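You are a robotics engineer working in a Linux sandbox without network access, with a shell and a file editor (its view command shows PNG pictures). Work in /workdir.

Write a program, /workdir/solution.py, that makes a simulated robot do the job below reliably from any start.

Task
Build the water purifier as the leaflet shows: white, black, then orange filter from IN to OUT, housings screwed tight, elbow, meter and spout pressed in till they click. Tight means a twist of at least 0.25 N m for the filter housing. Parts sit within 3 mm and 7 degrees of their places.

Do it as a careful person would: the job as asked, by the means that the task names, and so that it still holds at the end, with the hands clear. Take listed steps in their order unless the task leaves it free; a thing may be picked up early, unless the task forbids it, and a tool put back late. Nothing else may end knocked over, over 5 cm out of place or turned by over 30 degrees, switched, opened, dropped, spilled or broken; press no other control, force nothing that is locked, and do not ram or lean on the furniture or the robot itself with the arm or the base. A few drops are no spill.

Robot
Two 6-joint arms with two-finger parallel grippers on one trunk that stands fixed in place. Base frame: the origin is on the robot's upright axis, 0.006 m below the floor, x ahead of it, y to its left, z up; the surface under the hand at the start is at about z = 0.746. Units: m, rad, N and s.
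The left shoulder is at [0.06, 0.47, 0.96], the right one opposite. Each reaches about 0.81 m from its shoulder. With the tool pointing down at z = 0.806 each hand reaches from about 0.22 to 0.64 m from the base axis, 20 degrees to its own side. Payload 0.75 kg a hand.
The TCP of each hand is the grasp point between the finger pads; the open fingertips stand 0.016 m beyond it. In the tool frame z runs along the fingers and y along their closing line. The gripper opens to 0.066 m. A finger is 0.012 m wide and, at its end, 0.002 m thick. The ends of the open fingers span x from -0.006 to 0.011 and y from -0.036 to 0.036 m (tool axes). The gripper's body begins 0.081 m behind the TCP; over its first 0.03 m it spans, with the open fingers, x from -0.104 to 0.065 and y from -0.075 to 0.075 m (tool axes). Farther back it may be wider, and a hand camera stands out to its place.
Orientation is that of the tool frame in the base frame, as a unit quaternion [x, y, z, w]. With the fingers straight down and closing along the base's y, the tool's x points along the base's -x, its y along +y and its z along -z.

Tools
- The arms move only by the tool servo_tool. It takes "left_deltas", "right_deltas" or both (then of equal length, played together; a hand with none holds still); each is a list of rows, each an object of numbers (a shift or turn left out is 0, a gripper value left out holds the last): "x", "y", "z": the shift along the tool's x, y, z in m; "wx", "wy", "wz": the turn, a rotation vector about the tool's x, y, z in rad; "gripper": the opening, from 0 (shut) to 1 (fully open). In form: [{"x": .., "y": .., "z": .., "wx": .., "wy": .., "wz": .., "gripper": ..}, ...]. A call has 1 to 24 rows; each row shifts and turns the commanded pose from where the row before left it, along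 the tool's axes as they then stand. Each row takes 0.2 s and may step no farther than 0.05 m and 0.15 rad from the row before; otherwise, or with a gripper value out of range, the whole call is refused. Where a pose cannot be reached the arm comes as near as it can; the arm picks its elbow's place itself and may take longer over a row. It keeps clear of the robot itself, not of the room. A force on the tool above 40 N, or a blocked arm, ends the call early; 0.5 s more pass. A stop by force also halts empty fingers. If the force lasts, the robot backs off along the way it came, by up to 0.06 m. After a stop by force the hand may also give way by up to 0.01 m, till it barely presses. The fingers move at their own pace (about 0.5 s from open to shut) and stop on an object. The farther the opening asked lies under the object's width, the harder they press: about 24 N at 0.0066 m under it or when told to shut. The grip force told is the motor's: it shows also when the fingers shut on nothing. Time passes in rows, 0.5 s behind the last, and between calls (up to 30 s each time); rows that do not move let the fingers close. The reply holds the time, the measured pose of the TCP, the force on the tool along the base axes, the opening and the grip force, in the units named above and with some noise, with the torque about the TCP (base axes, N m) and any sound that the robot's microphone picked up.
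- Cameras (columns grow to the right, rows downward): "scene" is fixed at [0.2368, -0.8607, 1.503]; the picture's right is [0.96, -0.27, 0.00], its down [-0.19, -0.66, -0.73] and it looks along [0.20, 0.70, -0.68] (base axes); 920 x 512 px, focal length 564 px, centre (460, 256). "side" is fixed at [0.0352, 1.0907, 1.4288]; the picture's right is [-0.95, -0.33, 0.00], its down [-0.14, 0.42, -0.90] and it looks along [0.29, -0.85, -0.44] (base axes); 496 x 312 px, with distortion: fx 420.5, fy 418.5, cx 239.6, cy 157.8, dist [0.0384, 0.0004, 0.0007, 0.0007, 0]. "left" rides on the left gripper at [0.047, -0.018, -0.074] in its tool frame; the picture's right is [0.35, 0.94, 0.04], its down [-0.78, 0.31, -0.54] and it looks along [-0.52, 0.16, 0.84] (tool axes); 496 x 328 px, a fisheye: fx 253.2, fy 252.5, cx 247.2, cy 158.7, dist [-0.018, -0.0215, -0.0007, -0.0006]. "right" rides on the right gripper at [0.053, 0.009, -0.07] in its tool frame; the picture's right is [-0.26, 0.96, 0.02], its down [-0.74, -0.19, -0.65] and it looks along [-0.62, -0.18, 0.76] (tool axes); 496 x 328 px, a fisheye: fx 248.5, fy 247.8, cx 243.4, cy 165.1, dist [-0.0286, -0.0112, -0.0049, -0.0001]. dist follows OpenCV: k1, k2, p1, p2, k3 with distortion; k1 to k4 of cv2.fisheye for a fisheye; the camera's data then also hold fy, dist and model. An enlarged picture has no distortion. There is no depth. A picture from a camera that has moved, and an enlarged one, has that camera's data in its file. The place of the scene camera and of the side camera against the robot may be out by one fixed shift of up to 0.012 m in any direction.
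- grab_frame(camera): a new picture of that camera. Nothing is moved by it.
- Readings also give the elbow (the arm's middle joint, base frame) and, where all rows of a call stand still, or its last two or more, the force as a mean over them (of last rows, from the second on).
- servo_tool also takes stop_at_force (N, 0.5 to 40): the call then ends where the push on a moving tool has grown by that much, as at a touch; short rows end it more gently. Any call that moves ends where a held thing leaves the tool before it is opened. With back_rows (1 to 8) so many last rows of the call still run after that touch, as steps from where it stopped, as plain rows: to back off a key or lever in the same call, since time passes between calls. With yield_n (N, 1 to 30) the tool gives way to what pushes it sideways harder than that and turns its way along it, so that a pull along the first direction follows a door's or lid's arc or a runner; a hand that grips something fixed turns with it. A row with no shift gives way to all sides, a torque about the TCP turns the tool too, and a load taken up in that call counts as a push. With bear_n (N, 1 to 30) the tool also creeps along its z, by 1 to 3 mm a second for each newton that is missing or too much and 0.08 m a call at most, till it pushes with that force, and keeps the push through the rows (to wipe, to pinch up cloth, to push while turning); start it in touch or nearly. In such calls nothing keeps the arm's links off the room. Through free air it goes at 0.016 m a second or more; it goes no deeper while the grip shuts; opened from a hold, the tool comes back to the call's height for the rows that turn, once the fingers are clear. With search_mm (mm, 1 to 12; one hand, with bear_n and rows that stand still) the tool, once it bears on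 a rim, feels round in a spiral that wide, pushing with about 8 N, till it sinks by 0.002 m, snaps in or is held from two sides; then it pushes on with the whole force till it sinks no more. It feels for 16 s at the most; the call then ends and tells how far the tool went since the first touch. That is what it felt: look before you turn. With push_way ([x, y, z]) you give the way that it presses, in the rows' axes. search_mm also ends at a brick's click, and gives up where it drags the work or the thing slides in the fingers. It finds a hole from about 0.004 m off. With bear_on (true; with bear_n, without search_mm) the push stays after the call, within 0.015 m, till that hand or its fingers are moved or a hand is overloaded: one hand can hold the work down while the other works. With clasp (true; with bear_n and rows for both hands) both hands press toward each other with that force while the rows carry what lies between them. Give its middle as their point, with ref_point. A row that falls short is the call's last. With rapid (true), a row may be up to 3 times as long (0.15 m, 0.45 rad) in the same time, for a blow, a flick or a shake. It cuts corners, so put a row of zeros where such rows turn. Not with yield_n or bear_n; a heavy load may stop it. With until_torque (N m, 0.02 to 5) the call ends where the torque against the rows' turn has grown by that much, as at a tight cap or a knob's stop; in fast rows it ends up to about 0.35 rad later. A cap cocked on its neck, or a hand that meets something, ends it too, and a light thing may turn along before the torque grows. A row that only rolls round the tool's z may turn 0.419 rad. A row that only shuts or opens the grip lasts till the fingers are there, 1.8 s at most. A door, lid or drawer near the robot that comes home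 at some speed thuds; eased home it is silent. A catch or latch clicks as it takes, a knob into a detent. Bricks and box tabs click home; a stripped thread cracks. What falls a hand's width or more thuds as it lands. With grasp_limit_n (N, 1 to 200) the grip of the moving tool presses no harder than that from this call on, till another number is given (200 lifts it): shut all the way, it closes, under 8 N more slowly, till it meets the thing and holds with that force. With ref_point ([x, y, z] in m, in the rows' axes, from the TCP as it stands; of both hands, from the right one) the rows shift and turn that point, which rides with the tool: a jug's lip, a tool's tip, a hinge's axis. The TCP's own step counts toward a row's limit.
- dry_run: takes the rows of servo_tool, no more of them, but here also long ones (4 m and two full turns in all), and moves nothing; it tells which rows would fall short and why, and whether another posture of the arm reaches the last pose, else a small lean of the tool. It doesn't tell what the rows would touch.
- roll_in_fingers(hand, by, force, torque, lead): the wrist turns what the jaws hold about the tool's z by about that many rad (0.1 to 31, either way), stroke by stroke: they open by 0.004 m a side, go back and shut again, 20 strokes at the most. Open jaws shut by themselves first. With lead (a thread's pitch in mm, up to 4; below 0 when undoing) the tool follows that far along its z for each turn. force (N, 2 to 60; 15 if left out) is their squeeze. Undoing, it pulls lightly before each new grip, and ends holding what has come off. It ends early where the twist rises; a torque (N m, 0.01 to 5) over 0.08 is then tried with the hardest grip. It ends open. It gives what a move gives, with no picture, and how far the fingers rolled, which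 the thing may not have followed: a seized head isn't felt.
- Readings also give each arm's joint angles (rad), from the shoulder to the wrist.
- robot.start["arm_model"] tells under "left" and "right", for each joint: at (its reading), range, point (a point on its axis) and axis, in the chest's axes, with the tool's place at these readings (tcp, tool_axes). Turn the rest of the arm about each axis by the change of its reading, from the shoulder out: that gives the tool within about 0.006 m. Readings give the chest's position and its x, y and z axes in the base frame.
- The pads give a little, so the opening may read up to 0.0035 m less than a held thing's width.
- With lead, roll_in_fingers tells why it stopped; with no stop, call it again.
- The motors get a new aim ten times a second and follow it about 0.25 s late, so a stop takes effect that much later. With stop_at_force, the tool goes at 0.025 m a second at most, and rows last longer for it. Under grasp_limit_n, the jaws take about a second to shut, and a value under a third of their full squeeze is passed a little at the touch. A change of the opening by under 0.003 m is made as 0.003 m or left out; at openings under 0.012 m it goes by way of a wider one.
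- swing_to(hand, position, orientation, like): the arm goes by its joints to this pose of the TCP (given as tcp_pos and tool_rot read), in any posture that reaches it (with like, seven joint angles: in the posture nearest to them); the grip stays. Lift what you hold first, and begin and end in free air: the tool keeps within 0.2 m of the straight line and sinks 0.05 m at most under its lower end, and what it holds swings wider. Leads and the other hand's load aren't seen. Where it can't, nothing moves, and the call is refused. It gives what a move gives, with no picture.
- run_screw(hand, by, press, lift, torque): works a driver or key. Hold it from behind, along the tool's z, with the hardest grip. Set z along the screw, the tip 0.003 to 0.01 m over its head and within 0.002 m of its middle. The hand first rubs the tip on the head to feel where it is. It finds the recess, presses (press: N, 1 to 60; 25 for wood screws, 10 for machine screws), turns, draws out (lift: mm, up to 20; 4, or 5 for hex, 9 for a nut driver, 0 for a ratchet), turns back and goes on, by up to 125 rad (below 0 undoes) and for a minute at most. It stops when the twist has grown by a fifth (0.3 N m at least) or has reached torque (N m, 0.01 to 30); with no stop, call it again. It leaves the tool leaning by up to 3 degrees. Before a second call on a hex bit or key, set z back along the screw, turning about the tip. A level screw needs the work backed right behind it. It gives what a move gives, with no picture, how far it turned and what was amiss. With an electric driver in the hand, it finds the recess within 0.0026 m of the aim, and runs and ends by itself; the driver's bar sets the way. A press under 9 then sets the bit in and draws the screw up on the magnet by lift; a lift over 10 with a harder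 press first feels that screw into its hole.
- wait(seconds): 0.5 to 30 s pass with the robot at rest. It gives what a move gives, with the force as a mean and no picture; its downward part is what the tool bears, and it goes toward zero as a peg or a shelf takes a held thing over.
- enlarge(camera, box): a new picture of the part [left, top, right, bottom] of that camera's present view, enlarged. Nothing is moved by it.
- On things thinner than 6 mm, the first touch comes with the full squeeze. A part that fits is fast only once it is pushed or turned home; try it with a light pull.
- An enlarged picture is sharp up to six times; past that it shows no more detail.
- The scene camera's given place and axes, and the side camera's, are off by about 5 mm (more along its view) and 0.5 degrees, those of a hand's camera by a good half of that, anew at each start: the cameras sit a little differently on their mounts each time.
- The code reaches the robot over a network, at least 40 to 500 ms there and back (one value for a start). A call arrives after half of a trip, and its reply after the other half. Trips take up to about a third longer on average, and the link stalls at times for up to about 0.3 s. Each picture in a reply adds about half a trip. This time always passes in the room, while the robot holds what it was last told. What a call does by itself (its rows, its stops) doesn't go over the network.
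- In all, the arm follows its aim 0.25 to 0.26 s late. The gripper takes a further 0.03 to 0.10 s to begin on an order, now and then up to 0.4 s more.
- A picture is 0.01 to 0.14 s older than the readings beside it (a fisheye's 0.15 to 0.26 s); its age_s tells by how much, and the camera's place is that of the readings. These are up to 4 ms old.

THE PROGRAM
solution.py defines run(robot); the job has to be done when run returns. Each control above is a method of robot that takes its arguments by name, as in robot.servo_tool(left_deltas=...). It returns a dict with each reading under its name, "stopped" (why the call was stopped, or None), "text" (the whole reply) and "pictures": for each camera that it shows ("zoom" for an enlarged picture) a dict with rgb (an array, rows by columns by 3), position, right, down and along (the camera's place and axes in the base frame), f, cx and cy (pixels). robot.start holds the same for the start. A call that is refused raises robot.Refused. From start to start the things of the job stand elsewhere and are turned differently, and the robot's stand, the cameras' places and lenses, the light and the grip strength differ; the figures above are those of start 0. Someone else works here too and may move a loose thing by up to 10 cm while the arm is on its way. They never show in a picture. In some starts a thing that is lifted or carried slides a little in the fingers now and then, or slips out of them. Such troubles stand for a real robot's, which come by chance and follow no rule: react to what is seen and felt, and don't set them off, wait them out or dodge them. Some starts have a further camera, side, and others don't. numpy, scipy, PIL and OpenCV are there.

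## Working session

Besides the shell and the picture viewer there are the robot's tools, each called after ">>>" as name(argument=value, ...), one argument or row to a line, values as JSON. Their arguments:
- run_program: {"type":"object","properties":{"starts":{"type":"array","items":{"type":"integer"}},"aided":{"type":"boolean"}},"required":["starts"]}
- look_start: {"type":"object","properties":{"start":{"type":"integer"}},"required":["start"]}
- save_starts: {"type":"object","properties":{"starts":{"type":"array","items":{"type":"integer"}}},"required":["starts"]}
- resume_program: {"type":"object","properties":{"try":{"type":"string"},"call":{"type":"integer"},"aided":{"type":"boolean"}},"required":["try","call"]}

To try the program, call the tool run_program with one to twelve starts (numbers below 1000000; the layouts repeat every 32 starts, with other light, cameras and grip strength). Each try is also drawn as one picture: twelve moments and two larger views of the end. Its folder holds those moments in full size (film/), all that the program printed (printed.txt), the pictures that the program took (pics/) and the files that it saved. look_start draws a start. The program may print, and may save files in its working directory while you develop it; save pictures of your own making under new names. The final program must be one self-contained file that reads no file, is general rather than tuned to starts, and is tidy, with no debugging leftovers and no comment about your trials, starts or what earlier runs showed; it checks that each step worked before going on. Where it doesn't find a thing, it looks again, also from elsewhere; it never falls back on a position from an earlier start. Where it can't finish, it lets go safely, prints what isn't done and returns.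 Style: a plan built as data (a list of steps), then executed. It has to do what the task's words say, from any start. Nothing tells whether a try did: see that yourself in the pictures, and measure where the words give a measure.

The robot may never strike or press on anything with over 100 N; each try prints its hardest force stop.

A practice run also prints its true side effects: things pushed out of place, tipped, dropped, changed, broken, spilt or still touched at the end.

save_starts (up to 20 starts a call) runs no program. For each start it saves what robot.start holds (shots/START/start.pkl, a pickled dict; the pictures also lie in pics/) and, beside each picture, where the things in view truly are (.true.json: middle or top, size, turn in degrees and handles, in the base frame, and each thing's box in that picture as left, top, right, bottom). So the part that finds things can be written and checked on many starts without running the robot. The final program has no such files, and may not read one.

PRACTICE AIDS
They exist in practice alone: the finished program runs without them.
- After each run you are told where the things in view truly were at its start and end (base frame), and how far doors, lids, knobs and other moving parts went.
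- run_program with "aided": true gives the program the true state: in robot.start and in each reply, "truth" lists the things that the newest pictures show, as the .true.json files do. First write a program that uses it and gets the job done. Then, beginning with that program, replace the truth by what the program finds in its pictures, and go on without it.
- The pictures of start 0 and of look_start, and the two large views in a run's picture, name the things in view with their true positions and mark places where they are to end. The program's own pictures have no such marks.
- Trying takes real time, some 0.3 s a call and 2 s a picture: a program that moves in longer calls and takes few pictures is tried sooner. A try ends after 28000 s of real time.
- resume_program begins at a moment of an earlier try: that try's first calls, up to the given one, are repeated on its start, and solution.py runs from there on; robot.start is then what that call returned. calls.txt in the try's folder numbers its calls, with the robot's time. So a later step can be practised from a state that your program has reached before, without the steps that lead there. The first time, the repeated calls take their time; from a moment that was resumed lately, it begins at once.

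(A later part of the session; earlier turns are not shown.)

```bash
cd /workdir && cat src/h_reach.py
```

```text
# ---------------------------------------------------------------------------------------------- grasps and relays

# The hand's frame in the part's frame, the part's width between the fingers, and how much the hold is disliked.
Hold = namedtuple("Hold", "frame width cost")
# One carry: the part, the arm, its hold, where the part is let go, and whether that is its goal.
Leg = namedtuple("Leg", "thing arm hold stop last")


class Stop(namedtuple("Stop", "base local entries push", defaults=((0.0,), 0))):
    """A part's pose on a frame where it is taken or let go, the heights over that at which it enters or meets
    something, and the hardest push that it gets there."""

    @property
    def pose(self):
        return self.base.pose @ self.local

    def offset(self, thing):
        return thing.pose[:3, 3] - self.pose[:3, 3]

    def holds(self, thing):
        """Whether the part has entered what takes it here."""
        offset = self.offset(thing)
        return self.entries[-1] > 0 and norm(offset[:2]) < 5 * MM and offset[2] < self.entries[-1] - 2.5 * MM


AZIMUTHS = frames(np.zeros(3), spin(2, np.arange(0, 360, 10) * DEG))
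BACKING = 0.06
HOVER = 0.018
LEG_COST = 2.0
# The ports in which a fitting may stand loosely for a new hold, and how deep it then stands.
RELAY_PORTS = {"elbow": ("IN",), "spout": ("OUT", "METER")}
LOOSE_DEPTH = 0.014
PORT_INSERTS = {"IN": "strainer", "OUT": "restrictor"}


def opening_for(width):
    return min(width + 14 * MM, 3 * width, FULL_OPENING)


def way_back(name, hand):
    """The shift by which open fingers leave a part: upward, as far as that keeps it between them; but from the spout,
    whose arch may be in that way, they draw straight back."""
    if name == "spout":
        return -0.11 * hand[..., :3, 2]
    closing = hand[..., :3, 1]
    return BACKING * unit(Z - closing * closing[..., 2:] - 0.01 * hand[..., :3, 2])


def hand_on(grip, closing, approach):
    """The hand's frame on a part that it holds at the grip."""
    rotation, tip = np.c_[cross(closing, approach), closing, approach], FINGER[0, 2]
    origin = grip.point - rotation @ (3.45 - 0.08 * grip.bite, 0, tip - grip.bite)
    if grip.floor is not None and approach[2] < -0.45:
        pad = origin + np.array([(x, 0, tip - back) for back in range(12)
                                 for x in np.linspace(-1.55 - 0.365 * back, 8.45 + 0.2 * back, 11)]) @ rotation.T
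        rise = max(grip.floor - pad[:, 2].min(), 0) * Z
        touching = pad[np.abs((pad + rise - grip.point)[:, 2]) < 1.5]
        origin = origin + rise + (grip.point - touching.mean(0)) * (1, 1, 0)
    return pose(origin * MM, rotation)


@functools.cache
def holds_of(name):
    """The ways to hold a part; those of a round one stand for every turn about its axis."""
    kind, holds = KINDS[name], []

    def gap(hand, balls):
        return (kind.shape.distance(apply(hand, balls[:, :3])) - balls[:, 3]).min()

    for grip in kind.grips:
        ways = [Y] if kind.round else [turn(angle * DEG * Z) @ X for angle in range(0, 180, 15)]
        wide, shut = np.vstack([finger_balls(opening_for(grip.width * MM)), BODY * MM]), finger_balls(grip.width * MM)
        for closing, tilt, flip in itertools.product(ways if grip.closing is None else [grip.closing],
                                                     np.arange(0 if kind.round else -170, 181, 10) * DEG, (1, -1)):
            frame = hand_on(grip, flip * closing, turn(closing * tilt) @ -Z)
            if gap(frame, wide) > 2.5 * MM and gap(frame, shut) > -1.5 * MM:
                holds.append(Hold(frame, grip.width * MM, grip.cost + 0.25 * min(tilt ** 2, 1.2)))
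    return holds


def posture_costs(arm, name, hands, rise):
    """The strain of taking or leaving a part with the hand at each of these frames."""
    backs, lifts = hands.copy(), hands.copy()
    backs[..., :3, 3] += way_back(name, hands)
    lifts[..., 2, 3] += rise
    q = arm.posture(np.stack([hands, backs, lifts]))
    slanted = np.abs(hands[..., 2, 1])
    mishaps = sum((step_size(hands, shunned) < 3) * (np.linalg.norm((hands - shunned)[..., 3], axis=-1) < 0.015)
                  for shunned in arm.shunned)
    return np.where((np.ptp(q, axis=0).max(-1) < 1.3) & (hands[..., 2, 2] < 0.05) & (slanted < 0.75),
                    strain(q).max(0) + strain(q[0]) + 2 * slanted ** 2 + 0.7 * mishaps, np.inf)


def room_costs(cell, arm, thing, place, hands, width, foreseen):
    """How tight it is for the open hand to come to each of these frames: by the part itself, and by all else."""
    backs = way_back(thing.name, hands)
    shares = np.linspace(0, 1, 12 if thing.name == "spout" else 4) ** 1.3
    ways = np.repeat(hands[:, None], len(shares), axis=1)
    ways[..., :3, 3] += backs[:, None] * shares[:, None]
    middles, radii = arm.balls(arm.posture(ways), opening_for(width))
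    own = gaps_to(thing.shape, place, middles, radii).min((1, 2)) / (opening_for(width) - width) * 2
    gaps = np.min([clearances(cell, middles, radii, [thing])]
                  + [gaps_to(*obstacle, middles, radii) for obstacle in foreseen], axis=0)
    tips, body = gaps[..., radii == 0].min((1, 2)), gaps[..., radii > 0].min((1, 2))
    costs = 0.6 * ramp(-tips, -4 * MM, 0) ** 2 + 3 * ramp(-tips, 0.5 * MM, 2.5 * MM) + 1.5 * ramp(-body, -0.02, 0) ** 2
    return (np.where(own > 0.3, 3 * ramp(-own, -0.8, 0) ** 2, np.inf),
            np.where((tips > -2.5 * MM) & (body > 2 * MM), costs, np.inf))


def overhung(cell, thing):
    """Whether a loose part would be knocked from below as this one is lifted."""
    points = apply(thing.pose, thing.shape.skin) + np.linspace(0.015, 0.075, 7)[:, None, None] * Z
    return any(gaps_to(other.shape, other.pose, points, np.zeros(1)).min() < -2 * MM
               for other in cell.loose if other is not thing)


def free_spots(cell, thing, rest, apart, count):
    """Spots on the table, in its frame, with room for the part in that resting pose."""
    low, high, sides = cell.ground.min_bound, cell.ground.max_bound, cell.ground.equations
    spots = np.stack(np.meshgrid(*(np.arange(a, b, 0.02) for a, b in zip(low, high)), [0]), -1).reshape(-1, 3)
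    spots = spots[(spots[:, :2] @ sides[:, :2].T + sides[:, 2]).max(1) < -0.01]
    radius = np.linalg.norm(apply(rest, thing.shape.skin)[:, :2], axis=1).max()
    columns = apply(cell.table.pose, spots[:, None] + np.array([0.004, 0.02, 0.06])[:, None] * Z)
    room = np.min([gaps_to(other.shape, other.pose, columns, np.array(radius)).min(1)
                   for other in cell.known if other is not thing], axis=0)
    room = np.minimum(room, 0.035) - 0.01 * np.linalg.norm(spots - (0.4, 0, 0), axis=1)
    return list(spots[peaks(spots, room, apart, count, 0.008)])


def table_stops(cell, thing):
    """Where the part may be put down on the table, in each way that it can stand or lie."""
    stops = []
    for down in thing.kind.relays:
        rest = resting(thing.shape, down)
        if thing.kind.round and abs(down[2]) == 1:
            stops += [Stop(cell.table, shifted(rest, spot)) for spot in free_spots(cell, thing, rest, 0.05, 60)]
        else:
            stops += [Stop(cell.table, pose(spot) @ spun @ rest)
                      for spot in free_spots(cell, thing, rest, 0.09, 24) for spun in AZIMUTHS[::3]]
    return stops


def port_stops(cell, thing, later=False):
    """Where a fitting may stand loosely: in its ports, if they are free and have their inserts, now or later."""
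    ports = [port for port in RELAY_PORTS.get(thing.name, ())
             if later or all(insert.fitted for insert in cell.named(PORT_INSERTS.get(port)))]
    feet = [np.array(PORTS[port]) * MM - LOOSE_DEPTH * Z for port in ports]
    others = [inverse(cell.manifold.pose) @ other.pose for other in cell.known if other.name in FITTINGS and other is not thing]
    return [Stop(cell.manifold, pose(foot) @ spun, (LOOSE_DEPTH,)) for foot in feet for spun in AZIMUTHS[::3]
            if all(norm(other[:3, 3] - foot) > 0.01 for other in others)]


def ledge_stops(cell, thing):
    """Where a round part may stand for a moment on the manifold."""
    spots = [apply(cell.manifold.local, np.array([-0.064, y, 0])) for y in (-0.07, -0.045, -0.02)]
    return [Stop(cell.table, pose(spot)) for spot in spots if thing.kind.round
            and all(norm(other.local[:2, 3] - spot[:2]) > 0.09 for other in cell.loose if other is not thing)]


class Carries:
    """The cheapest chain of carries that takes a part to the first of the stops, by way of the others if need be.

    The room for the hand is checked only where a chain needs it. Foreseen obstacles are pairs of a shape and its
    pose; with early, the part goes to a relay now, before they are there."""

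    def __init__(self, cell, thing, stops, foreseen=(), early=False):
        self.cell, self.thing, self.foreseen, self.early = cell, thing, foreseen, early
        self.stops = [Stop(thing.parent, thing.local, (thing.depth,))] + stops
        bearer = cell.arm_with(thing)
        holds = holds_of(thing.name) + ([Hold(inverse(thing.local), bearer.opening + MM, 2)] if bearer else [])
        self.options = [(arm, hold) for arm in cell.arms.values() for hold in holds]
        self.azimuths = AZIMUTHS if thing.kind.round else AZIMUTHS[:1]
        self.costs = np.full((len(self.stops), len(self.options), len(self.azimuths)), np.inf, np.float32)
        self.checked = np.zeros(self.costs.shape[:2], bool)
        turned = self.azimuths @ np.array([hold.frame for hold in holds])[:, None]
        dislikes = np.array([hold.cost for hold in holds])[:, None] + np.zeros(turned.shape[:2])
        for i, stop in enumerate(self.stops):
            hands = stop.pose @ turned
            lows = hands[..., 2, 3] + (hands[..., 2, :3] @ (BODY[:, :3] * MM).T - BODY[:, 3] * MM).min(-1)
            for costs, arm in zip(np.split(self.costs[i], 2), cell.arms.values()):
                wrists = hands[..., :3, 3] - HAND_LENGTH * hands[..., :3, 2] - SHOULDERS[arm.side]
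                fine = (lows > cell.table.pose[2, 3]) & ((wrists ** 2).sum(-1) < 0.61 ** 2) & (hands[..., 2, 2] < 0.05)
                costs[fine] = (posture_costs(arm, thing.name, hands[fine], stop.entries[0] + HOVER)
                               + (dislikes[fine] + LEG_COST) / 2)
        self.held = (1 + HANDS.index(bearer.side)) * len(holds) - 1 if bearer else None
        if bearer:
            self.costs[0], self.checked[0] = np.inf, True
            self.costs[0, self.held, 0] = 0
        elif overhung(cell, thing):
            self.costs[0] = np.inf
        self.least = self.costs.min(2)

    def check(self, i, k):
        (arm, hold), place, fine = self.options[k], self.stops[i].pose, np.isfinite(self.costs[i, k])
        own, others = room_costs(self.cell, arm, self.thing, place, place @ self.azimuths[fine] @ hold.frame, hold.width,
                                 () if self.early and i == 0 else self.foreseen)
        self.costs[i, k, fine] += others if k == self.held else others + own
        self.least[i, k], self.checked[i, k] = self.costs[i, k].min(), True

    def chain(self):
        """The cost of the cheapest chain, and its carries, each as (from, option, to)."""
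        totals, trail = np.where(np.arange(len(self.stops)) == 0, 0, np.inf), {}
        for count in range(4):
            taken = totals[:, None] + self.least
            taken[0 if count else 1:2] = np.inf
            left = taken.min(0) + self.least
            if self.early and not count:
                left[1] = np.inf
            for i in np.flatnonzero(left.min(1) < totals):
                k = left[i].argmin()
                totals[i], trail[i] = left[i, k], (taken[:, k].argmin(), k, i)
        carries = [trail[1]] if 1 in trail else []
        while carries and carries[0][0] != 0:
            carries.insert(0, trail[carries[0][0]])
        return totals[1], carries

    def best(self):
        """The cost of the cheapest chain that has room, and its first leg."""
        for _ in range(600):
            cost, carries = self.chain()
            if not carries:
                break
            unchecked = {(i, k) for start, k, end in carries for i in (start, end) if not self.checked[i, k]}
            for i, k in unchecked:
                self.check(i, k)
            if not unchecked:
                start, k, end = carries[0]
                (arm, hold), stop = self.options[k], self.stops[end]
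                taken, left = (self.azimuths[self.costs[i, k].argmin()] for i in (start, end))
                return cost, Leg(self.thing, arm, hold._replace(frame=taken @ hold.frame),
                                 stop._replace(local=stop.local @ left @ inverse(taken)), end == 1)
        return np.inf, None


def cheapest(choices):
    return min((carries.best() for carries in choices), key=lambda plan: plan[0], default=(np.inf, None))


def next_leg(cell, things, goal, foreseen=()):
    """The cost of bringing the handiest of the parts to the goal, and the first leg of that."""
    cost, leg = cheapest(Carries(cell, thing, [goal], foreseen) for thing in things)
    if cost < 2 * LEG_COST + 0.3:
        return cost, leg
    relays = [table_stops(cell, thing) + ledge_stops(cell, thing) + port_stops(cell, thing, bool(foreseen))
              for thing in things]
    return cheapest(Carries(cell, thing, [goal] + stops, foreseen) for thing, stops in zip(things, relays))


def early_leg(cell, thing, goal, foreseen):
    """The cost of bringing the part to the goal if it is first set aside on the table, and that first leg."""
    return Carries(cell, thing, [goal] + table_stops(cell, thing), foreseen, early=True).best()


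def better_early(cell, thing, goal, foreseen):
    """Whether the foreseen obstacles would make the part much harder to fetch than it is now."""
    if all(norm((place[:3, 3] - thing.middle)[:2]) > 0.25 for _, place in foreseen):
        return False
    with cell.without([other for other in cell.loose if other is not thing]):
        late = next_leg(cell, [thing], goal, foreseen)[0]
        return late > 2 * LEG_COST + 1 and early_leg(cell, thing, goal, foreseen)[0] + 1 < late


def clearing_leg(cell, thing, point):
    """The leg, if any, that takes a part out of the way of the point: to a free port, or else to the table."""
    stops = [stop for stop in table_stops(cell, thing) if norm((stop.pose[:3, 3] - point)[:2]) > 0.2]
    stops.sort(key=lambda stop: step_size(stop.pose, thing.pose) + stop.pose[0, 3] / 0.03)
    for some in (port_stops(cell, thing), stops[:12], stops[12:80]):
        leg = cheapest(Carries(cell, thing, [stop]) for stop in some)[1]
        if leg:
            return leg._replace(last=False)
    return None


def resting_leg(cell, thing):
    """The leg, if any, that puts a held part down on the nearest free spot, with the least turn that lets it rest."""
    down = -thing.pose[2, :3]
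    spun = turn(yaw_of(down) * Z) if thing.kind.round else np.eye(3)
    for way in sorted((spun @ way for way in thing.kind.downs), key=lambda way: angle_between(way, down)):
        rest = resting(thing.shape, way)
        rest = pose(rotation=thing.pose[:3, :3] @ turn_onto(unit(way), down) @ rest[:3, :3].T) @ rest
        for spot in sorted(free_spots(cell, thing, rest, 0.05, 60), key=lambda spot: norm((spot - thing.middle)[:2])):
            leg = Carries(cell, thing, [Stop(cell.table, shifted(rest, spot))]).best()[1]
            if leg:
                return leg._replace(last=False)
    return None


def longest_stroke(cell, thing):
    """The leg whose hold can turn an upright part farthest clockwise from where it takes it, and that angle."""
    carries, best, best_worth = Carries(cell, thing, []), None, 0
    for k in np.flatnonzero(np.isfinite(carries.costs[0]).sum(1) > 2):
        carries.check(0, k)
        (arm, hold), costs = carries.options[k], carries.costs[0, k] - LEG_COST / 2
        q = arm.posture(thing.pose @ AZIMUTHS @ hold.frame)
        smooth = np.abs(q - np.roll(q, 1, axis=0)).max(1) < 0.5
        for first, count in itertools.product(range(len(AZIMUTHS)), range(2, 19)):
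            passed = np.arange(first, first - count - 1, -1)
            worth = smooth[passed[:-1]].all() * (count - 1.7) / (1.5 + hold.cost + costs[passed].max())
            if worth > best_worth:
                taken = hold._replace(frame=AZIMUTHS[first] @ hold.frame)
                best, best_worth = (Leg(thing, arm, taken, carries.stops[0], False), count * 10 * DEG), worth
    if not best:
        raise Trouble(f"no room to turn the {thing.name}")
    return best
```

```bash
cd /workdir && cat tools/dev.py && grep -h -o "snap\|pop\|thud\|click[a-z]*\|crack\|clatter" runs/02[1234]_start*/log.txt | sort | uniq -c; grep -n -B1 -A1 "pop" runs/024_start14/log.txt | cut -c1-200 | head -20
```

```text
# ---- development wrapper (not part of the final program)
import os, sys, time, pickle, types, traceback, resource, io, re
np.set_printoptions(precision=1, suppress=True, linewidth=220)
DEV = types.SimpleNamespace(log=open('log.txt', 'w', buffering=1), calls=0, t=0.0, pics=0, n=0, data=[], last=None, truth=None, words=None)
def dlog(*a): print('%4d %6.1f' % (DEV.calls, DEV.t), *a, file=DEV.log)
class Spy:
    def __init__(s, robot): s._r = robot; s.start = robot.start; s.Refused = robot.Refused
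    def __getattr__(s, name):
        if name.startswith('_'): raise AttributeError(name)
        f = getattr(s._r, name)
        def call(**k):
            DEV.calls += 1; r = f(**k); DEV.t = r.get('time', DEV.t); DEV.pics += name == 'enlarge'
            if 'time' in r: DEV.last = {a: b for a, b in r.items() if a not in ('pictures', 'truth')}
            if r.get('truth'): DEV.truth = r['truth']
            if r.get('stopped'): dlog('STOPPED', r['stopped'])
            if r.get('heard'): dlog('SOUND', r['heard'])
            return r
        return call
def overlay(v, shape, places, screens, text, size=360):
    ss = [v.sight(shape, p, screens) for p in places]; px = np.vstack([s.pixels for s in ss])
    if not len(px): return
    lo, hi = px.min(0), px.max(0); c = (lo + hi) / 2; r = (hi - lo).max() * .6 + 12; k = size / (2 * r); off = size / 2 - k * c
    im = cv2.warpAffine(v.image.clip(0, 255).astype(np.uint8), np.array([[k, 0, off[0]], [0, k, off[1]]]), (size, size), flags=cv2.INTER_CUBIC)
    for s, col in zip(ss, ((0, 255, 255), (255, 0, 255))):
        for x, y in np.round(s.pixels * k + off).astype(int):
            if 0 <= x < size - 1 and 0 <= y < size: im[y, x:x + 2] = col
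    cv2.putText(im, text, (2, 12), 0, .42, (255, 255, 0), 1); os.makedirs('fit', exist_ok=True); DEV.n += 1
    cv2.imwrite('fit/%04d_%03d.jpg' % (DEV.calls, DEV.n % 1000), im[..., ::-1], [cv2.IMWRITE_JPEG_QUALITY, 92])
def patch(cls, name):
    def deco(f):
        old = getattr(cls, name); setattr(cls, name, lambda *a, **k: f(old, *a, **k)); return f
    return deco
def mmdeg(t): return np.r_[t[:3] / MM, t[3:] / DEG]
@patch(View, 'find')
def _(old, v, shape, expected, doubt, screens=()):
    f = old(v, shape, expected, doubt, screens); DEV.fit = (f, shape, expected, screens); return f
@patch(View, 'find_any')
def _(old, v, shape, expected, doubt, screens, twins):
    f, twin = old(v, shape, expected, doubt, screens, twins); DEV.fit = (f, shape, expected @ twin, screens); DEV.twin = twin[:3, :3].trace() < 2; return f, twin
def _seen(cell, v, name, ok):
    cam = [n for n, c in cell.cameras.items() if c is v.camera][0]
    if DEV.fit is None: return
    f, shape, expected, screens = DEV.fit
    t = '%s %s %s%s' % (cam, name, ok, ' TWIN' * (name != 'fingers' and bool(DEV.twin))) + (' e%.2f c%.2f s%.2f' % (f.edge_share, f.colour_share, f.seen_share) if f else '')
    dlog('   see', t, mmdeg(twist_between(expected, f.pose)) if f else '')
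    overlay(v, shape, [expected] + ([f.pose] if f else []), screens, '%d ' % DEV.calls + t)
@patch(Cell, 'see')
def _(old, cell, v, thing):
    DEV.fit = None; ok = old(cell, v, thing); _seen(cell, v, thing.name, ok); return ok
@patch(Cell, 'see_fingers')
def _(old, cell, v, arm):
    DEV.fit = None; ok = old(cell, v, arm); _seen(cell, v, 'fingers', ok); return ok
@patch(Cell, 'search')
def _(old, cell, name, v, things, *a, **k):
    t = time.process_time(); old(cell, name, v, things, *a, **k)
    dlog('  search', name, things[0].name, '%d/%d' % (sum(bool(x.parent) for x in things), len(things)), '%.1fs' % (time.process_time() - t))
@patch(Mover, 'follow')
def _(old, w, arm, path, push=None, **k):
    q0 = arm.joints.read.copy(); off = arm.joints.offsets.copy(); s = arm.side
    try: r = old(w, arm, path, push, **k)
    except Trouble:
        dlog('  FAILMOVE', s, len(path), mmdeg(twist_between(tool_at(s, path[-1]), tool_at(s, arm.q))), 'dq', (arm.q - path[-1]) * 1e3, 'q', np.round(path[-1], 2).tolist(), 'F', DEV.last[s + '_contact_force']); raise
    dlog('  move', s, len(path), 'err', mmdeg(twist_between(tool_at(s, path[-1]), tool_at(s, arm.q))), 'F', np.array(r[s + '_contact_force']), 'T', r[s + '_wrist_torque'], 'op %.1f' % (arm.opening / MM), '' if push is None else 'push %s' % push)
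    DEV.data.append(dict(call=DEV.calls, side=s, q0=q0, path=path - off, q=arm.joints.read.copy(), cmd=arm.drive.command.copy(), push=push, F=r[s + '_contact_force'], T=r[s + '_wrist_torque'], load=arm.load and arm.load.name))
    return r
class _P(pickle.Pickler):
    def persistent_id(s, o):
        if isinstance(o, Spy): return 'robot'
        if isinstance(o, type) and globals().get(o.__name__) is o and o.__module__ == Cell.__module__: return o.__name__
class _U(pickle.Unpickler):
    def persistent_load(s, p): return s.robot if p == 'robot' else globals()[p]
def dump(worker, tag):
    lenses = worker.cell.lenses; worker.cell.lenses = {n: {**c, 'rgb': c['rgb'].shape} for n, c in lenses.items()}
    os.makedirs('state', exist_ok=True)
    with open('state/%s.pkl' % tag, 'wb') as f: _P(f).dump((worker, DEV.calls, DEV.last))
    worker.cell.lenses = lenses
def undump(path, robot=None):
    u = _U(open(path, 'rb')); u.robot = robot; worker, DEV.calls, DEV.last = u.load()
    worker.cell.lenses = {n: {**c, 'rgb': np.zeros(c['rgb'], np.uint8)} for n, c in worker.cell.lenses.items()}
    return worker
def finish():
    pickle.dump(DEV.data, open('moves.pkl', 'wb'))
    s = 'calls %d pics %d sim %.0fs cpu %.0fs mem %dMB' % (DEV.calls, DEV.pics, DEV.t, time.process_time(), resource.getrusage(0).ru_maxrss / 1024); dlog(s); print(s)
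import fcntl, ctypes
@patch(Cell, 'survey')
def _(old, cell, name, v):
    if name in HANDS: return old(cell, name, v)
    with open('/tmp/survey%d.lock' % (os.getpid() % 2), 'w') as f:
        fcntl.flock(f, fcntl.LOCK_EX); old(cell, name, v); v.layers.clear(); ctypes.CDLL('libc.so.6').malloc_trim(0)

def P(x,y,z,yaw=0): return pose(np.array([x,y,z])*MM,turn(yaw*DEG*Z))
def rel(c,t):
    p=inverse(c.manifold.pose)@t.pose; return np.r_[p[:3,3]/MM,np.arcsin(p[:2,2].clip(-1,1))/DEG,yaw_of(p[:3,0])/DEG]
def snap(w,tag,point,radius=.06,cams=None):
    os.makedirs('snap',exist_ok=True)
    for name in cams or w.cell.fixed_cameras:
        v=w.cell.photo(name,point,radius)
        if v: cv2.imwrite('snap/%04d_%s_%s.jpg'%(DEV.calls,tag,name),v.image.clip(0,255).astype(np.uint8)[...,::-1])
def tilt_of(h): return np.arccos(np.clip(-h[2,2],-1,1))/DEG
@patch(Trouble,'__init__')
def _(old,e,text): old(e,text); dlog('TROUBLE',text); DEV.troubles.append('%d:%s'%(DEV.calls,text.replace('the ','')[:60]))
DEV.troubles=[]
_next_leg=next_leg
def next_leg(cell,things,goal,*a):
    t=time.process_time(); cost,leg=_next_leg(cell,things,goal,*a)
    dlog('LEG',things[0].name,'%.1f'%cost,'%.1fs'%(time.process_time()-t),*([leg.arm.side,'held' if leg.arm.load else '','tilt %.0f>%.0f'%(tilt_of(leg.thing.pose@leg.hold.frame),tilt_of(leg.stop.pose@leg.hold.frame)),'w%.0f'%(leg.hold.width/MM),'from',leg.thing.middle/MM,'to',leg.stop.local[:3,3]/MM,'yaw %.0f'%(yaw_of(leg.stop.local[:3,0])/DEG),leg.last] if leg else []))
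    return cost,leg
@patch(Mover,'glide')
def _(old,w,arm,hand,push=None):
    r=old(w,arm,hand,push)
    if arm.load and norm((arm.load.pose-w.cell.manifold.pose)[:2,3])<.16: dlog('      at',rel(w.cell,arm.load))
    return r
@patch(Mover,'set_opening')
def _(old,w,arm,o):
    old(w,arm,o)
    if o==0: DEV.shut=arm.opening
@patch(Handler,'close_on')
def _(old,w,leg):
    d=mmdeg(twist_between(pose(),inverse(leg.thing.pose@leg.hold.frame)@leg.arm.hand.pose))
    try: old(w,leg)
    finally: dlog('CLOSED',leg.thing.name,'op %.1f of %.1f'%(DEV.shut/MM,leg.hold.width/MM),d)
@patch(Handler,'see_load')
def _(old,w,arm,*a):
    b=inverse(arm.load.local); r=old(w,arm,*a); dlog('  INHAND',arm.load.name,mmdeg(twist_between(b,inverse(arm.load.local)))); return r
@patch(Finder,'see_at')
def _(old,w,t,*a):
    r=old(w,t,*a); dlog('SEEN',t.name,r,rel(w.cell,t) if t.parent else None); return r
@patch(Builder,'swivel')
def _(old,w,leg,a,b,push=None,**k):
    r,got=old(w,leg,a,b,push,**k)
    if push is not None: dlog('TURN %.0f>%.0f got %.1f'%(a/DEG,b/DEG,got/DEG),leg.arm.side,'tilt %.0f'%tilt_of(leg.arm.hand.pose),'T',r[leg.arm.side+'_wrist_torque'])
    return r,got
@patch(Finder,'locate')
def _(old,w,t,*a):
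    r=old(w,t,*a); dlog('LOCATED',t.name,r,t.last_seen/MM if t.last_seen is not None else None,*([t.middle/MM,t.pose[:3,2]] if r else [])); return r
def loud(action):
    def f(*a):
        try: return action(*a)
        except Trouble: raise
        except Exception as e:
            dlog('EXCEPTION',traceback.format_exc()[-900:]); DEV.troubles.append('%d:EXC %s'%(DEV.calls,str(e)[:80])); raise
    return f
def run_steps(robot,steps,w=None,final=True,first=0):
    w=w or Builder(Spy(robot)); res='DONE'
    try:
        for i,step in enumerate(steps,first):
            dlog('STEP',i,step.words); m=attempt(w,step._replace(action=loud(step.action))); dump(w,'s%d'%i)
            if i==3: dlog('MISSING',[t.name for t in w.cell.things if not t.parent])
            if m: res='FAILED %d %s'%(i,step.words); attempt(w,WITHDRAW); break
    except Exception: res='CRASH '+traceback.format_exc()[-500:]; dump(w,'crash')
    dlog(res); print(res,'|'.join(DEV.troubles)[:600])
    if final: snap(w,'end',apply(w.cell.manifold.pose,np.array([-.03,0,.05])),.19)
    finish(); return w
     63 click
      4 pop
     64 snap
181- 195  244.4 CLOSED spout op 10.4 of 11.8 [-0.2 -0.9 -0.7 -0.   0.1  0.2]
182: 196  245.4 SOUND pop
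183- 196  245.4   move right 1 err [ 0.8 -0.1 -0.7 -0.2  0.4  0.1] F [ 2.1  0.6 -5.9] T [0.04, 0.06, -0.03] op 10.4 push 0
--
290- 287  367.2 CLOSED spout op 10.4 of 11.8 [ 0.   0.5 -0.6 -0.1  0.2 -0.1]
291: 288  368.1 SOUND pop
292- 288  368.1   move right 1 err [-0.3  0.7 -1.7  0.   0.   0. ] F [ 0.4  0.  -7.9] T [0.1, -0.21, 0.03] op 10.4 push 0
```

```bash
cd /workdir && grep -h "SOUND" runs/02[1234]_start*/log.txt | awk '{$1="";$2="";print}' | sort | uniq -c; grep -n -B2 -A2 "SOUND.*pop" runs/02[123]_start*/log.txt | cut -c1-200 | head -24; for s in 2 3 5; do awk '/STEP/{s=$0} /SOUND/{print s" :: "$0}' runs/023_start$s/log.txt; done
```

```text
      4   SOUND pop
     64   SOUND snap
runs/023_start3/log.txt-1590-1213 2186.0   move right 1 err [-0.3  0.1  0.7 -0.   0.   0.2] F [2.9 2.  8. ] T [-0.08, 0.32, -0.04] op 10.6 push 0
runs/023_start3/log.txt-1591-1213 2186.0       at [ -79.4 -124.    21.8    0.3   -0.3  171.7]
runs/023_start3/log.txt:1592:1214 2187.3 SOUND pop
runs/023_start3/log.txt-1593-1214 2187.3   move right 1 err [ 3.   1.2  7.3  0.4 -0.8 -0.3] F [-0.2 -1.  -7.4] T [0.01, 0.14, -0.01] op 11.0 push -12
runs/023_start3/log.txt-1594-1214 2187.3       at [ -75.5 -123.1   38.4   -0.5   -0.6  171.1]
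--
runs/023_start5/log.txt-1552-1168 1750.0   move right 1 err [ 0.5  0.9  0.2 -0.  -0.1 -0.1] F [1.2 0.3 3.5] T [-0.18, 0.23, -0.03] op 25.4 
runs/023_start5/log.txt-1553-1169 1751.0 CLOSED spout op 10.5 of 11.8 [ 0.2 -1.1 -0.2  0.   0.1  0.1]
runs/023_start5/log.txt:1554:1170 1752.0 SOUND pop
runs/023_start5/log.txt-1555-1170 1752.0   move right 1 err [ 0.2 -0.2  0.8  0.1 -0.1  0. ] F [ 1.1  1.7 -5.9] T [0.13, -0.24, 0.03] op 10.5 push 0
runs/023_start5/log.txt-1556-1170 1752.0       at [ -78.9 -124.2   30.5   -0.    -0.3  174.2]
 866 1250.4 STEP 20 click the elbow into IN ::  975 1412.5 SOUND snap
 993 1447.3 STEP 22 click the meter into its port :: 1025 1493.1 SOUND snap
1033 1499.0 STEP 23 click the spout into OUT :: 1130 1664.1 SOUND snap
 887 1563.0 STEP 20 click the elbow into IN ::  998 1760.0 SOUND snap
1017 1800.7 STEP 22 click the meter into its port :: 1071 1890.4 SOUND snap
1079 1897.5 STEP 23 click the spout into OUT :: 1177 2104.5 SOUND snap
1079 1897.5 STEP 23 click the spout into OUT :: 1214 2187.3 SOUND pop
1079 1897.5 STEP 23 click the spout into OUT :: 1262 2277.6 SOUND snap
 874 1295.8 STEP 20 click the elbow into IN ::  983 1458.1 SOUND snap
1001 1489.2 STEP 22 click the meter into its port :: 1036 1541.2 SOUND snap
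1044 1547.3 STEP 23 click the spout into OUT :: 1140 1701.0 SOUND snap
1044 1547.3 STEP 23 click the spout into OUT :: 1170 1752.0 SOUND pop
1044 1547.3 STEP 23 click the spout into OUT :: 1217 1818.0 SOUND snap
```

```bash
cd /workdir && for r in 023_start3 023_start5; do awk '/STEP 23/{p=1} p' runs/$r/log.txt | grep "LEG\|SEEN\|SOUND\|CLOSED\|see .* spout" | cut -c1-150; done
```

```text
1079 1897.5 LEG spout 2.8 0.2s right  tilt 30>30 w12 from [326.9  90.8 807.3] to [ -78. -125.   24.] yaw 180 True
1085 1920.0    see right spout True e0.85 c0.70 s0.97 [-1.2  0.7 -2.   0.3  0.   0.1]
1088 1924.2    see right spout True e0.87 c0.70 s1.00 [-0.5  0.2 -1.2 -0.  -0.1 -0.1]
1092 1930.3 CLOSED spout op 10.6 of 11.8 [-1.5 -0.5 -0.7 -0.   0.  -0. ]
1096 1934.4    see right spout True e0.86 c0.70 s0.76 [-0.9 -0.4  1.1 -0.4  0.1 -1.3]
1096 1934.4 LEG spout 2.0 0.0s right held tilt 30>30 w12 from [324.2  89.9 838.2] to [ -78. -125.   24.] yaw 180 True
1100 1941.6    see scene spout True e0.91 c0.70 s0.35 [ 0.4 -1.1 -1.1 -1.4  1.2  1.1]
1101 1941.6    see side spout True e0.93 c0.70 s0.57 [-0.3  0.4 -0.4 -0.7  0.2  0.5]
1102 1941.6    see right spout True e0.75 c0.70 s0.75 [ 0.1 -0.3  0.3  1.4  0.1  0.1]
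1117 1967.9    see scene spout True e0.69 c0.70 s0.80 [-1.8  4.3  2.1 -0.2  5.9  2.2]
1118 1967.9    see side spout True e0.80 c0.70 s0.78 [ 0.   5.2  1.  -3.4  4.5 -2.4]
1122 1981.4    see right spout True e0.86 c0.70 s0.81 [ 0.1 -4.1  4.9  1.9 -6.4  7.1]
1125 1989.0    see right spout True e0.87 c0.70 s0.78 [ 0.4 -4.3  3.1 -1.4 -3.3  2.1]
1128 1996.2    see right spout True e0.90 c0.70 s1.00 [ 0.6 -0.5  0.9  2.8  2.6  5.1]
1128 1996.2 SEEN spout True [ -78.3 -125.    20.4   -2.     0.6  175.4]
1128 1996.2 LEG spout 2.2 0.7s right  tilt 2>0 w12 from [ 417.3 -231.9  850.7] to [ -78. -125.   21.] yaw 180 True
1132 2008.9    see right spout True e0.95 c0.70 s0.71 [-0.3 -0.3 -1.   1.2 -1.  -0.2]
1135 2012.9    see right spout True e0.86 c0.70 s0.76 [-0.4  2.3  0.9 -0.2  0.2 -0.6]
1139 2019.0 CLOSED spout op 10.6 of 11.8 [-0.3 -0.1 -0.4  0.   0.1  0. ]
1139 2019.0 LEG spout 2.0 0.0s right held tilt 3>0 w12 from [ 415.  -231.1  850.7] to [ -78. -125.   21.] yaw 180 True
1148 2038.3    see scene spout True e0.74 c0.70 s0.79 [-1.8  2.6  1.8  0.5  1.1 -0.6]
1149 2038.3    see side spout True e0.74 c0.70 s0.76 [ 0.1  4.8  1.3 -5.4 -0.2 -3.2]
1153 2051.7    see right spout True e0.89 c0.70 s0.87 [ 0.   0.1 -0.5  4.6 -0.1 -2.5]
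1156 2059.3    see right spout True e0.89 c0.70 s0.85 [ 0.4 -2.8  2.4 -1.3  1.5 -1.2]
1160 2070.7    see right spout True e0.82 c0.70 s0.80 [-1.1 -0.4  2.8  2.3 -2.9 -2.4]
1160 2070.7 SEEN spout True [ -78.3 -124.8   18.7   -1.6   -0.2 -178.9]
1160 2070.7 LEG spout 2.2 0.6s right  tilt 1>0 w12 from [ 418.1 -234.8  849.1] to [ -78. -125.   21.] yaw 180 True
1165 2087.4    see right spout True e0.91 c0.70 s0.68 [ 0.   0.3 -0.3  0.7 -0.8 -0.9]
1168 2091.7    see right spout True e0.72 c0.70 s0.78 [-0.5  1.6  2.3  0.3 -0.3 -0. ]
1172 2097.7 CLOSED spout op 10.6 of 11.8 [-0.7 -2.  -1.   0.3  0.3 -0.1]
1172 2097.7 LEG spout 2.0 0.0s right held tilt 3>0 w12 from [ 414.9 -234.6  848.6] to [ -78. -125.   21.] yaw 180 True
1177 2104.5 SOUND snap
1185 2121.9    see scene spout True e0.83 c0.70 s0.80 [-0.1 -0.2  1.   0.7  8.   7.3]
1186 2121.9    see side spout True e0.84 c0.70 s0.79 [ 0.2  0.1 -0.2 -0.4  6.3  2. ]
1190 2135.3    see right spout True e0.86 c0.70 s0.82 [ 0.3 -3.6  2.9  0.6 -5.   6.5]
1193 2142.9    see right spout True e0.86 c0.70 s0.78 [ 0.  -0.7  2.8  0.6 -5.4  6. ]
1197 2154.1    see right spout True e0.88 c0.70 s0.79 [ 0.  -0.6  0.6  6.6 -4.4  3.5]
1197 2154.1 SEEN spout True [ -77.9 -125.1   20.7    0.2   -0.2  171.7]
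1197 2154.1 LEG spout 2.2 0.6s right  tilt 0>0 w12 from [ 420.1 -231.   851.7] to [ -78. -125.   24.] yaw 180 True
1202 2170.5    see right spout True e0.98 c0.70 s0.73 [ 0.2  0.2 -0.4  0.1  0.1 -0.1]
1205 2174.8    see right spout True e0.85 c0.70 s0.77 [-0.4  1.2  2.3 -0.7 -0.2  0.5]
1209 2180.8 CLOSED spout op 10.6 of 11.8 [ 0.3 -0.2 -0.5  0.  -0.   0.2]
1214 2187.3 SOUND pop
1216 2188.8    see right spout True e0.61 c0.70 s0.74 [ 0.9  0.1 -0.4 -2.7  0.2  0.3]
1216 2188.8 LEG spout 2.0 0.0s right held tilt 0>2 w12 from [ 420.7 -233.   887.2] to [ -78. -125.   24.] yaw 180 True
1220 2192.7    see scene spout True e0.88 c0.70 s0.52 [-2.   2.8 -0.1 -2.5 -1.9  2.9]
1221 2192.7    see side spout True e0.83 c0.70 s0.59 [-0.3  0.7  0.2 -0.2 -0.1 -0. ]
1222 2192.7    see right spout True e0.77 c0.70 s0.76 [-0.5 -0.6  0.5 -0.1  0.2 -0.7]
1235 2219.9    see scene spout True e0.71 c0.70 s0.79 [-0.5  5.2  3.   0.5  0.9 -1.8]
1236 2219.9    see side spout True e0.70 c0.70 s0.77 [-0.2  7.3  2.  -4.7 -1.7 -3.4]
1240 2233.3    see right spout True e0.79 c0.70 s0.88 [ 0.1 -1.9  1.4  4.6  0.3 -3.7]
1243 2240.9    see right spout True e0.85 c0.70 s0.88 [ 0.5 -4.   2.6 -1.8  2.8 -2. ]
1246 2248.0    see right spout True e0.94 c0.70 s1.00 [ 0.5 -0.6  0.5  2.9  3.7 -2.1]
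1246 2248.0 SEEN spout True [ -78.5 -125.3   21.1   -2.3   -1.  -177.4]
1246 2248.0 LEG spout 2.2 0.6s right  tilt 2>0 w12 from [ 417.7 -236.7  851. ] to [ -78. -125.   21.] yaw 180 True
1250 2260.7    see right spout True e0.95 c0.70 s0.70 [-0.7 -0.2 -0.2  1.1 -1.   0.1]
1253 2264.7    see right spout True e0.87 c0.70 s0.78 [-0.8  1.5  0.9  0.  -0.4 -0.3]
1257 2270.8 CLOSED spout op 10.6 of 11.8 [-0.1 -0.1  0.2  0.2  0.1  0.1]
1257 2270.8 LEG spout 2.0 0.0s right held tilt 3>0 w12 from [ 415.7 -235.6  850.8] to [ -78. -125.   21.] yaw 180 True
1262 2277.6 SOUND snap
1270 2295.4    see scene spout True e0.82 c0.70 s0.80 [-0.4 -0.1  0.5  0.2  0.1  1.2]
1271 2295.4    see side spout True e0.88 c0.70 s0.79 [ 0.3 -0.  -0.2 -0.1 -2.  -1.2]
1275 2308.7    see right spout True e0.73 c0.70 s0.83 [ 0.1 -0.3  0.1  0.1  0.6 -1.1]
1278 2316.3    see right spout True e0.91 c0.70 s0.86 [ 0.2 -0.5  1.6  0.8  1.2 -0.6]
1282 2327.4    see right spout True e0.81 c0.70 s0.79 [ 0.5 -1.4  3.2  2.1  0.5  1.2]
1282 2327.4 SEEN spout True [ -77.9 -124.8   20.8    0.6   -0.2 -178.8]
1044 1547.3 LEG spout 3.0 0.1s right  tilt 41>40 w12 from [306.9 177.8 805.8] to [ -78. -125.   24.] yaw 180 True
1050 1567.0    see right spout True e0.73 c0.70 s0.67 [-0.2 -0.7  1.1  0.3  0.2 -0.5]
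1053 1570.2    see right spout True e0.73 c0.70 s0.57 [-0.  -0.5  0.4  0.5 -0.5 -0.2]
1057 1574.7 CLOSED spout op 10.5 of 11.8 [-0.3  0.7 -0.4  0.1 -0.1 -0. ]
1063 1580.0    see right spout True e0.64 c0.70 s0.62 [ 0.1 -1.2  1.6  2.2  0.2 -0.2]
1063 1580.0 LEG spout 2.0 0.0s right held tilt 39>41 w12 from [307.2 178.8 828.9] to [ -78. -125.   24.] yaw 180 True
1067 1587.5    see side spout True e0.85 c0.70 s0.92 [ 1.4 -2.1 -0.5 -0.6  0.1  0.8]
1068 1587.5    see right spout True e0.74 c0.70 s0.65 [ 0.  -0.1 -0.   0.1  0.2 -0. ]
1085 1610.5    see scene spout True e0.74 c0.70 s0.82 [-1.1  1.3  2.4  0.6  5.5  0.1]
1086 1610.5    see side spout True e0.71 c0.70 s0.77 [-0.1  6.9  2.1 -1.9  0.5  2.7]
1089 1616.6    see right spout True e0.78 c0.70 s0.81 [-1.2 -4.7  3.  -2.7 -3.2  1.2]
1092 1622.6    see right spout True e0.76 c0.70 s0.91 [ 0.4 -0.9  1.4  1.4  1.9  4.5]
1095 1627.8    see right spout True e0.85 c0.70 s0.67 [-5.5 -4.5  2.3  4.2  5.6 -4.6]
1095 1627.8 SEEN spout True [ -79.  -124.8   20.5   -2.4    0.8  177.4]
1095 1627.8 LEG spout 2.3 1.0s right  tilt 3>0 w12 from [ 384.1 -217.5  848.9] to [ -78. -125.   21.] yaw 180 True
1099 1637.7    see right spout True e0.88 c0.70 s0.78 [-0.2 -0.5 -0.9  1.  -0.7  0.1]
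1102 1640.8    see right spout True e0.86 c0.70 s0.83 [-0.   2.1  0.2  0.2  0.  -0.6]
1106 1645.4 CLOSED spout op 10.5 of 11.8 [-0.3  0.3  0.3  0.1 -0.1  0.1]
1106 1645.4 LEG spout 2.0 0.0s right held tilt 3>0 w12 from [ 382.2 -217.2  849.1] to [ -78. -125.   21.] yaw 180 True
1115 1661.5    see scene spout True e0.75 c0.70 s0.77 [ 0.7  4.3  2.3 -3.3  3.8 -2.4]
1116 1661.5    see side spout True e0.69 c0.70 s0.77 [ 2.2  4.   0.4 -2.  -0.4  1.3]
1119 1667.5    see right spout True e0.84 c0.70 s0.80 [-0.2 -3.2  1.5 -1.8 -1.3 -0.1]
1122 1673.5    see right spout True e0.70 c0.70 s0.94 [-2.   1.9 -0.4  0.1  1.6  1.7]
1125 1678.9    see right spout True e0.85 c0.70 s0.76 [ 0.5  0.9  0.6 -2.3  0.7  0.6]
1125 1678.9 SEEN spout True [ -79.3 -125.2   18.8   -2.3    0.6  179.5]
1125 1678.9 LEG spout 2.4 1.1s right  tilt 3>0 w12 from [ 383.7 -219.   847.3] to [ -78. -125.   21.] yaw 180 True
1129 1689.0    see right spout True e0.89 c0.70 s0.75 [-0.8 -0.1 -0.5  0.4 -1.2  0.1]
1132 1692.1    see right spout True e0.83 c0.70 s0.80 [-0.2  0.6 -1.8  0.8 -0.2 -0.3]
1136 1696.7 CLOSED spout op 10.5 of 11.8 [ 0.7 -1.3 -0.  -0.1  0.   0. ]
1136 1696.7 LEG spout 2.0 0.0s right held tilt 3>0 w12 from [ 383.3 -218.5  847.6] to [ -78. -125.   21.] yaw 180 True
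1140 1701.0 SOUND snap
1148 1715.6    see scene spout True e0.83 c0.70 s0.80 [ 0.  -0.1  0.7  0.3  6.3  5.1]
1149 1715.6    see side spout True e0.70 c0.70 s0.79 [-0.1 -0.1  0.3  0.1  0.2  0. ]
1152 1721.6    see right spout True e0.72 c0.70 s0.81 [ 0.5 -1.   2.3 -1.9 -3.8  4.8]
1155 1727.7    see right spout True e0.83 c0.70 s0.87 [ 0.  -0.4 -0.5  1.2 -3.4  4.9]
1158 1733.1    see right spout True e0.70 c0.70 s0.72 [-0.  -0.4 -0.2 -1.2 -8.9  1.5]
1158 1733.1 SEEN spout True [ -78.  -124.9   20.9    0.1   -0.   173.8]
1158 1733.1 LEG spout 2.4 1.0s right  tilt 0>0 w12 from [ 387.4 -217.   850.4] to [ -78. -125.   24.] yaw 180 True
1162 1743.2    see right spout True e0.92 c0.70 s0.78 [-0.  -0.  -0.4  0.2  0.3 -0.6]
1165 1746.5    see right spout True e0.84 c0.70 s0.86 [ 0.3  1.4  1.6 -0.5  0.  -0.1]
1169 1751.0 CLOSED spout op 10.5 of 11.8 [ 0.2 -1.1 -0.2  0.   0.1  0.1]
1170 1752.0 SOUND pop
1173 1754.3    see right spout True e0.70 c0.70 s0.67 [-0.2  1.4  0.2 -1.4  0.5 -0.8]
1173 1754.3 LEG spout 2.0 0.0s right held tilt 0>1 w12 from [ 386.6 -217.1  886.5] to [ -78. -125.   24.] yaw 180 True
1177 1757.0    see scene spout True e0.83 c0.70 s0.51 [ 2.9  0.2  0.1  0.2  1.3 -2.1]
1178 1757.0    see side spout True e0.75 c0.70 s0.60 [ 0.5 -0.4 -0.2 -0.4 -0.5 -0.8]
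1179 1757.0    see right spout True e0.85 c0.70 s0.72 [ 0.3 -0.2  0.2  0.   0.2  0.4]
1192 1778.5    see scene spout True e0.78 c0.70 s0.81 [-0.8  1.5  2.6  0.7  5.4  0. ]
1193 1778.5    see side spout True e0.71 c0.70 s0.77 [ 0.4  7.2  1.9 -2.2  0.5  2.3]
1196 1784.5    see right spout True e0.76 c0.70 s0.81 [-1.1 -4.6  2.8 -2.6 -2.8  1.2]
1199 1790.7    see right spout True e0.77 c0.70 s0.93 [ 0.4 -1.6 -1.2  1.6  2.1  3.5]
1202 1796.0    see right spout True e0.68 c0.70 s0.73 [-6.4 -4.2  1.5 -1.9 -2.6  0. ]
1202 1796.0 SEEN spout True [ -78.9 -124.8   20.7   -2.5    0.7  177.3]
1202 1796.0 LEG spout 2.3 1.0s right  tilt 3>0 w12 from [ 383.9 -217.7  849.1] to [ -78. -125.   21.] yaw 180 True
1206 1805.8    see right spout True e0.93 c0.70 s0.72 [-0.1 -0.8 -0.3  0.6  0.5 -1.5]
1209 1809.1    see right spout True e0.82 c0.70 s0.87 [ 0.   0.2 -0.8  0.9 -0.1  0. ]
1213 1813.6 CLOSED spout op 10.5 of 11.8 [ 0.4 -0.5 -0.3 -0.  -0.   0.2]
1213 1813.6 LEG spout 2.0 0.0s right held tilt 3>0 w12 from [ 384.  -217.6  849.1] to [ -78. -125.   21.] yaw 180 True
1217 1818.0 SOUND snap
1225 1832.6    see scene spout True e0.81 c0.70 s0.80 [ 0.1  0.2  0.9 -0.1 -0.5 -0.4]
1226 1832.6    see side spout True e0.69 c0.70 s0.79 [-0.2 -0.2  0.2  0.3 -6.6 -3. ]
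1229 1838.6    see right spout True e0.79 c0.70 s0.81 [-0.1 -0.2  0.7  0.1  0.3 -0.3]
1232 1844.6    see right spout True e0.83 c0.70 s0.86 [ 0.1 -0.6 -0.6 -0.1  0.5 -0.8]
1235 1850.0    see right spout True e0.86 c0.70 s0.75 [-0.3 -0.8  0.9  2.2  0.1 -0.4]
1235 1850.0 SEEN spout True [ -77.9 -125.    20.9    0.    -0.  -179.2]
```

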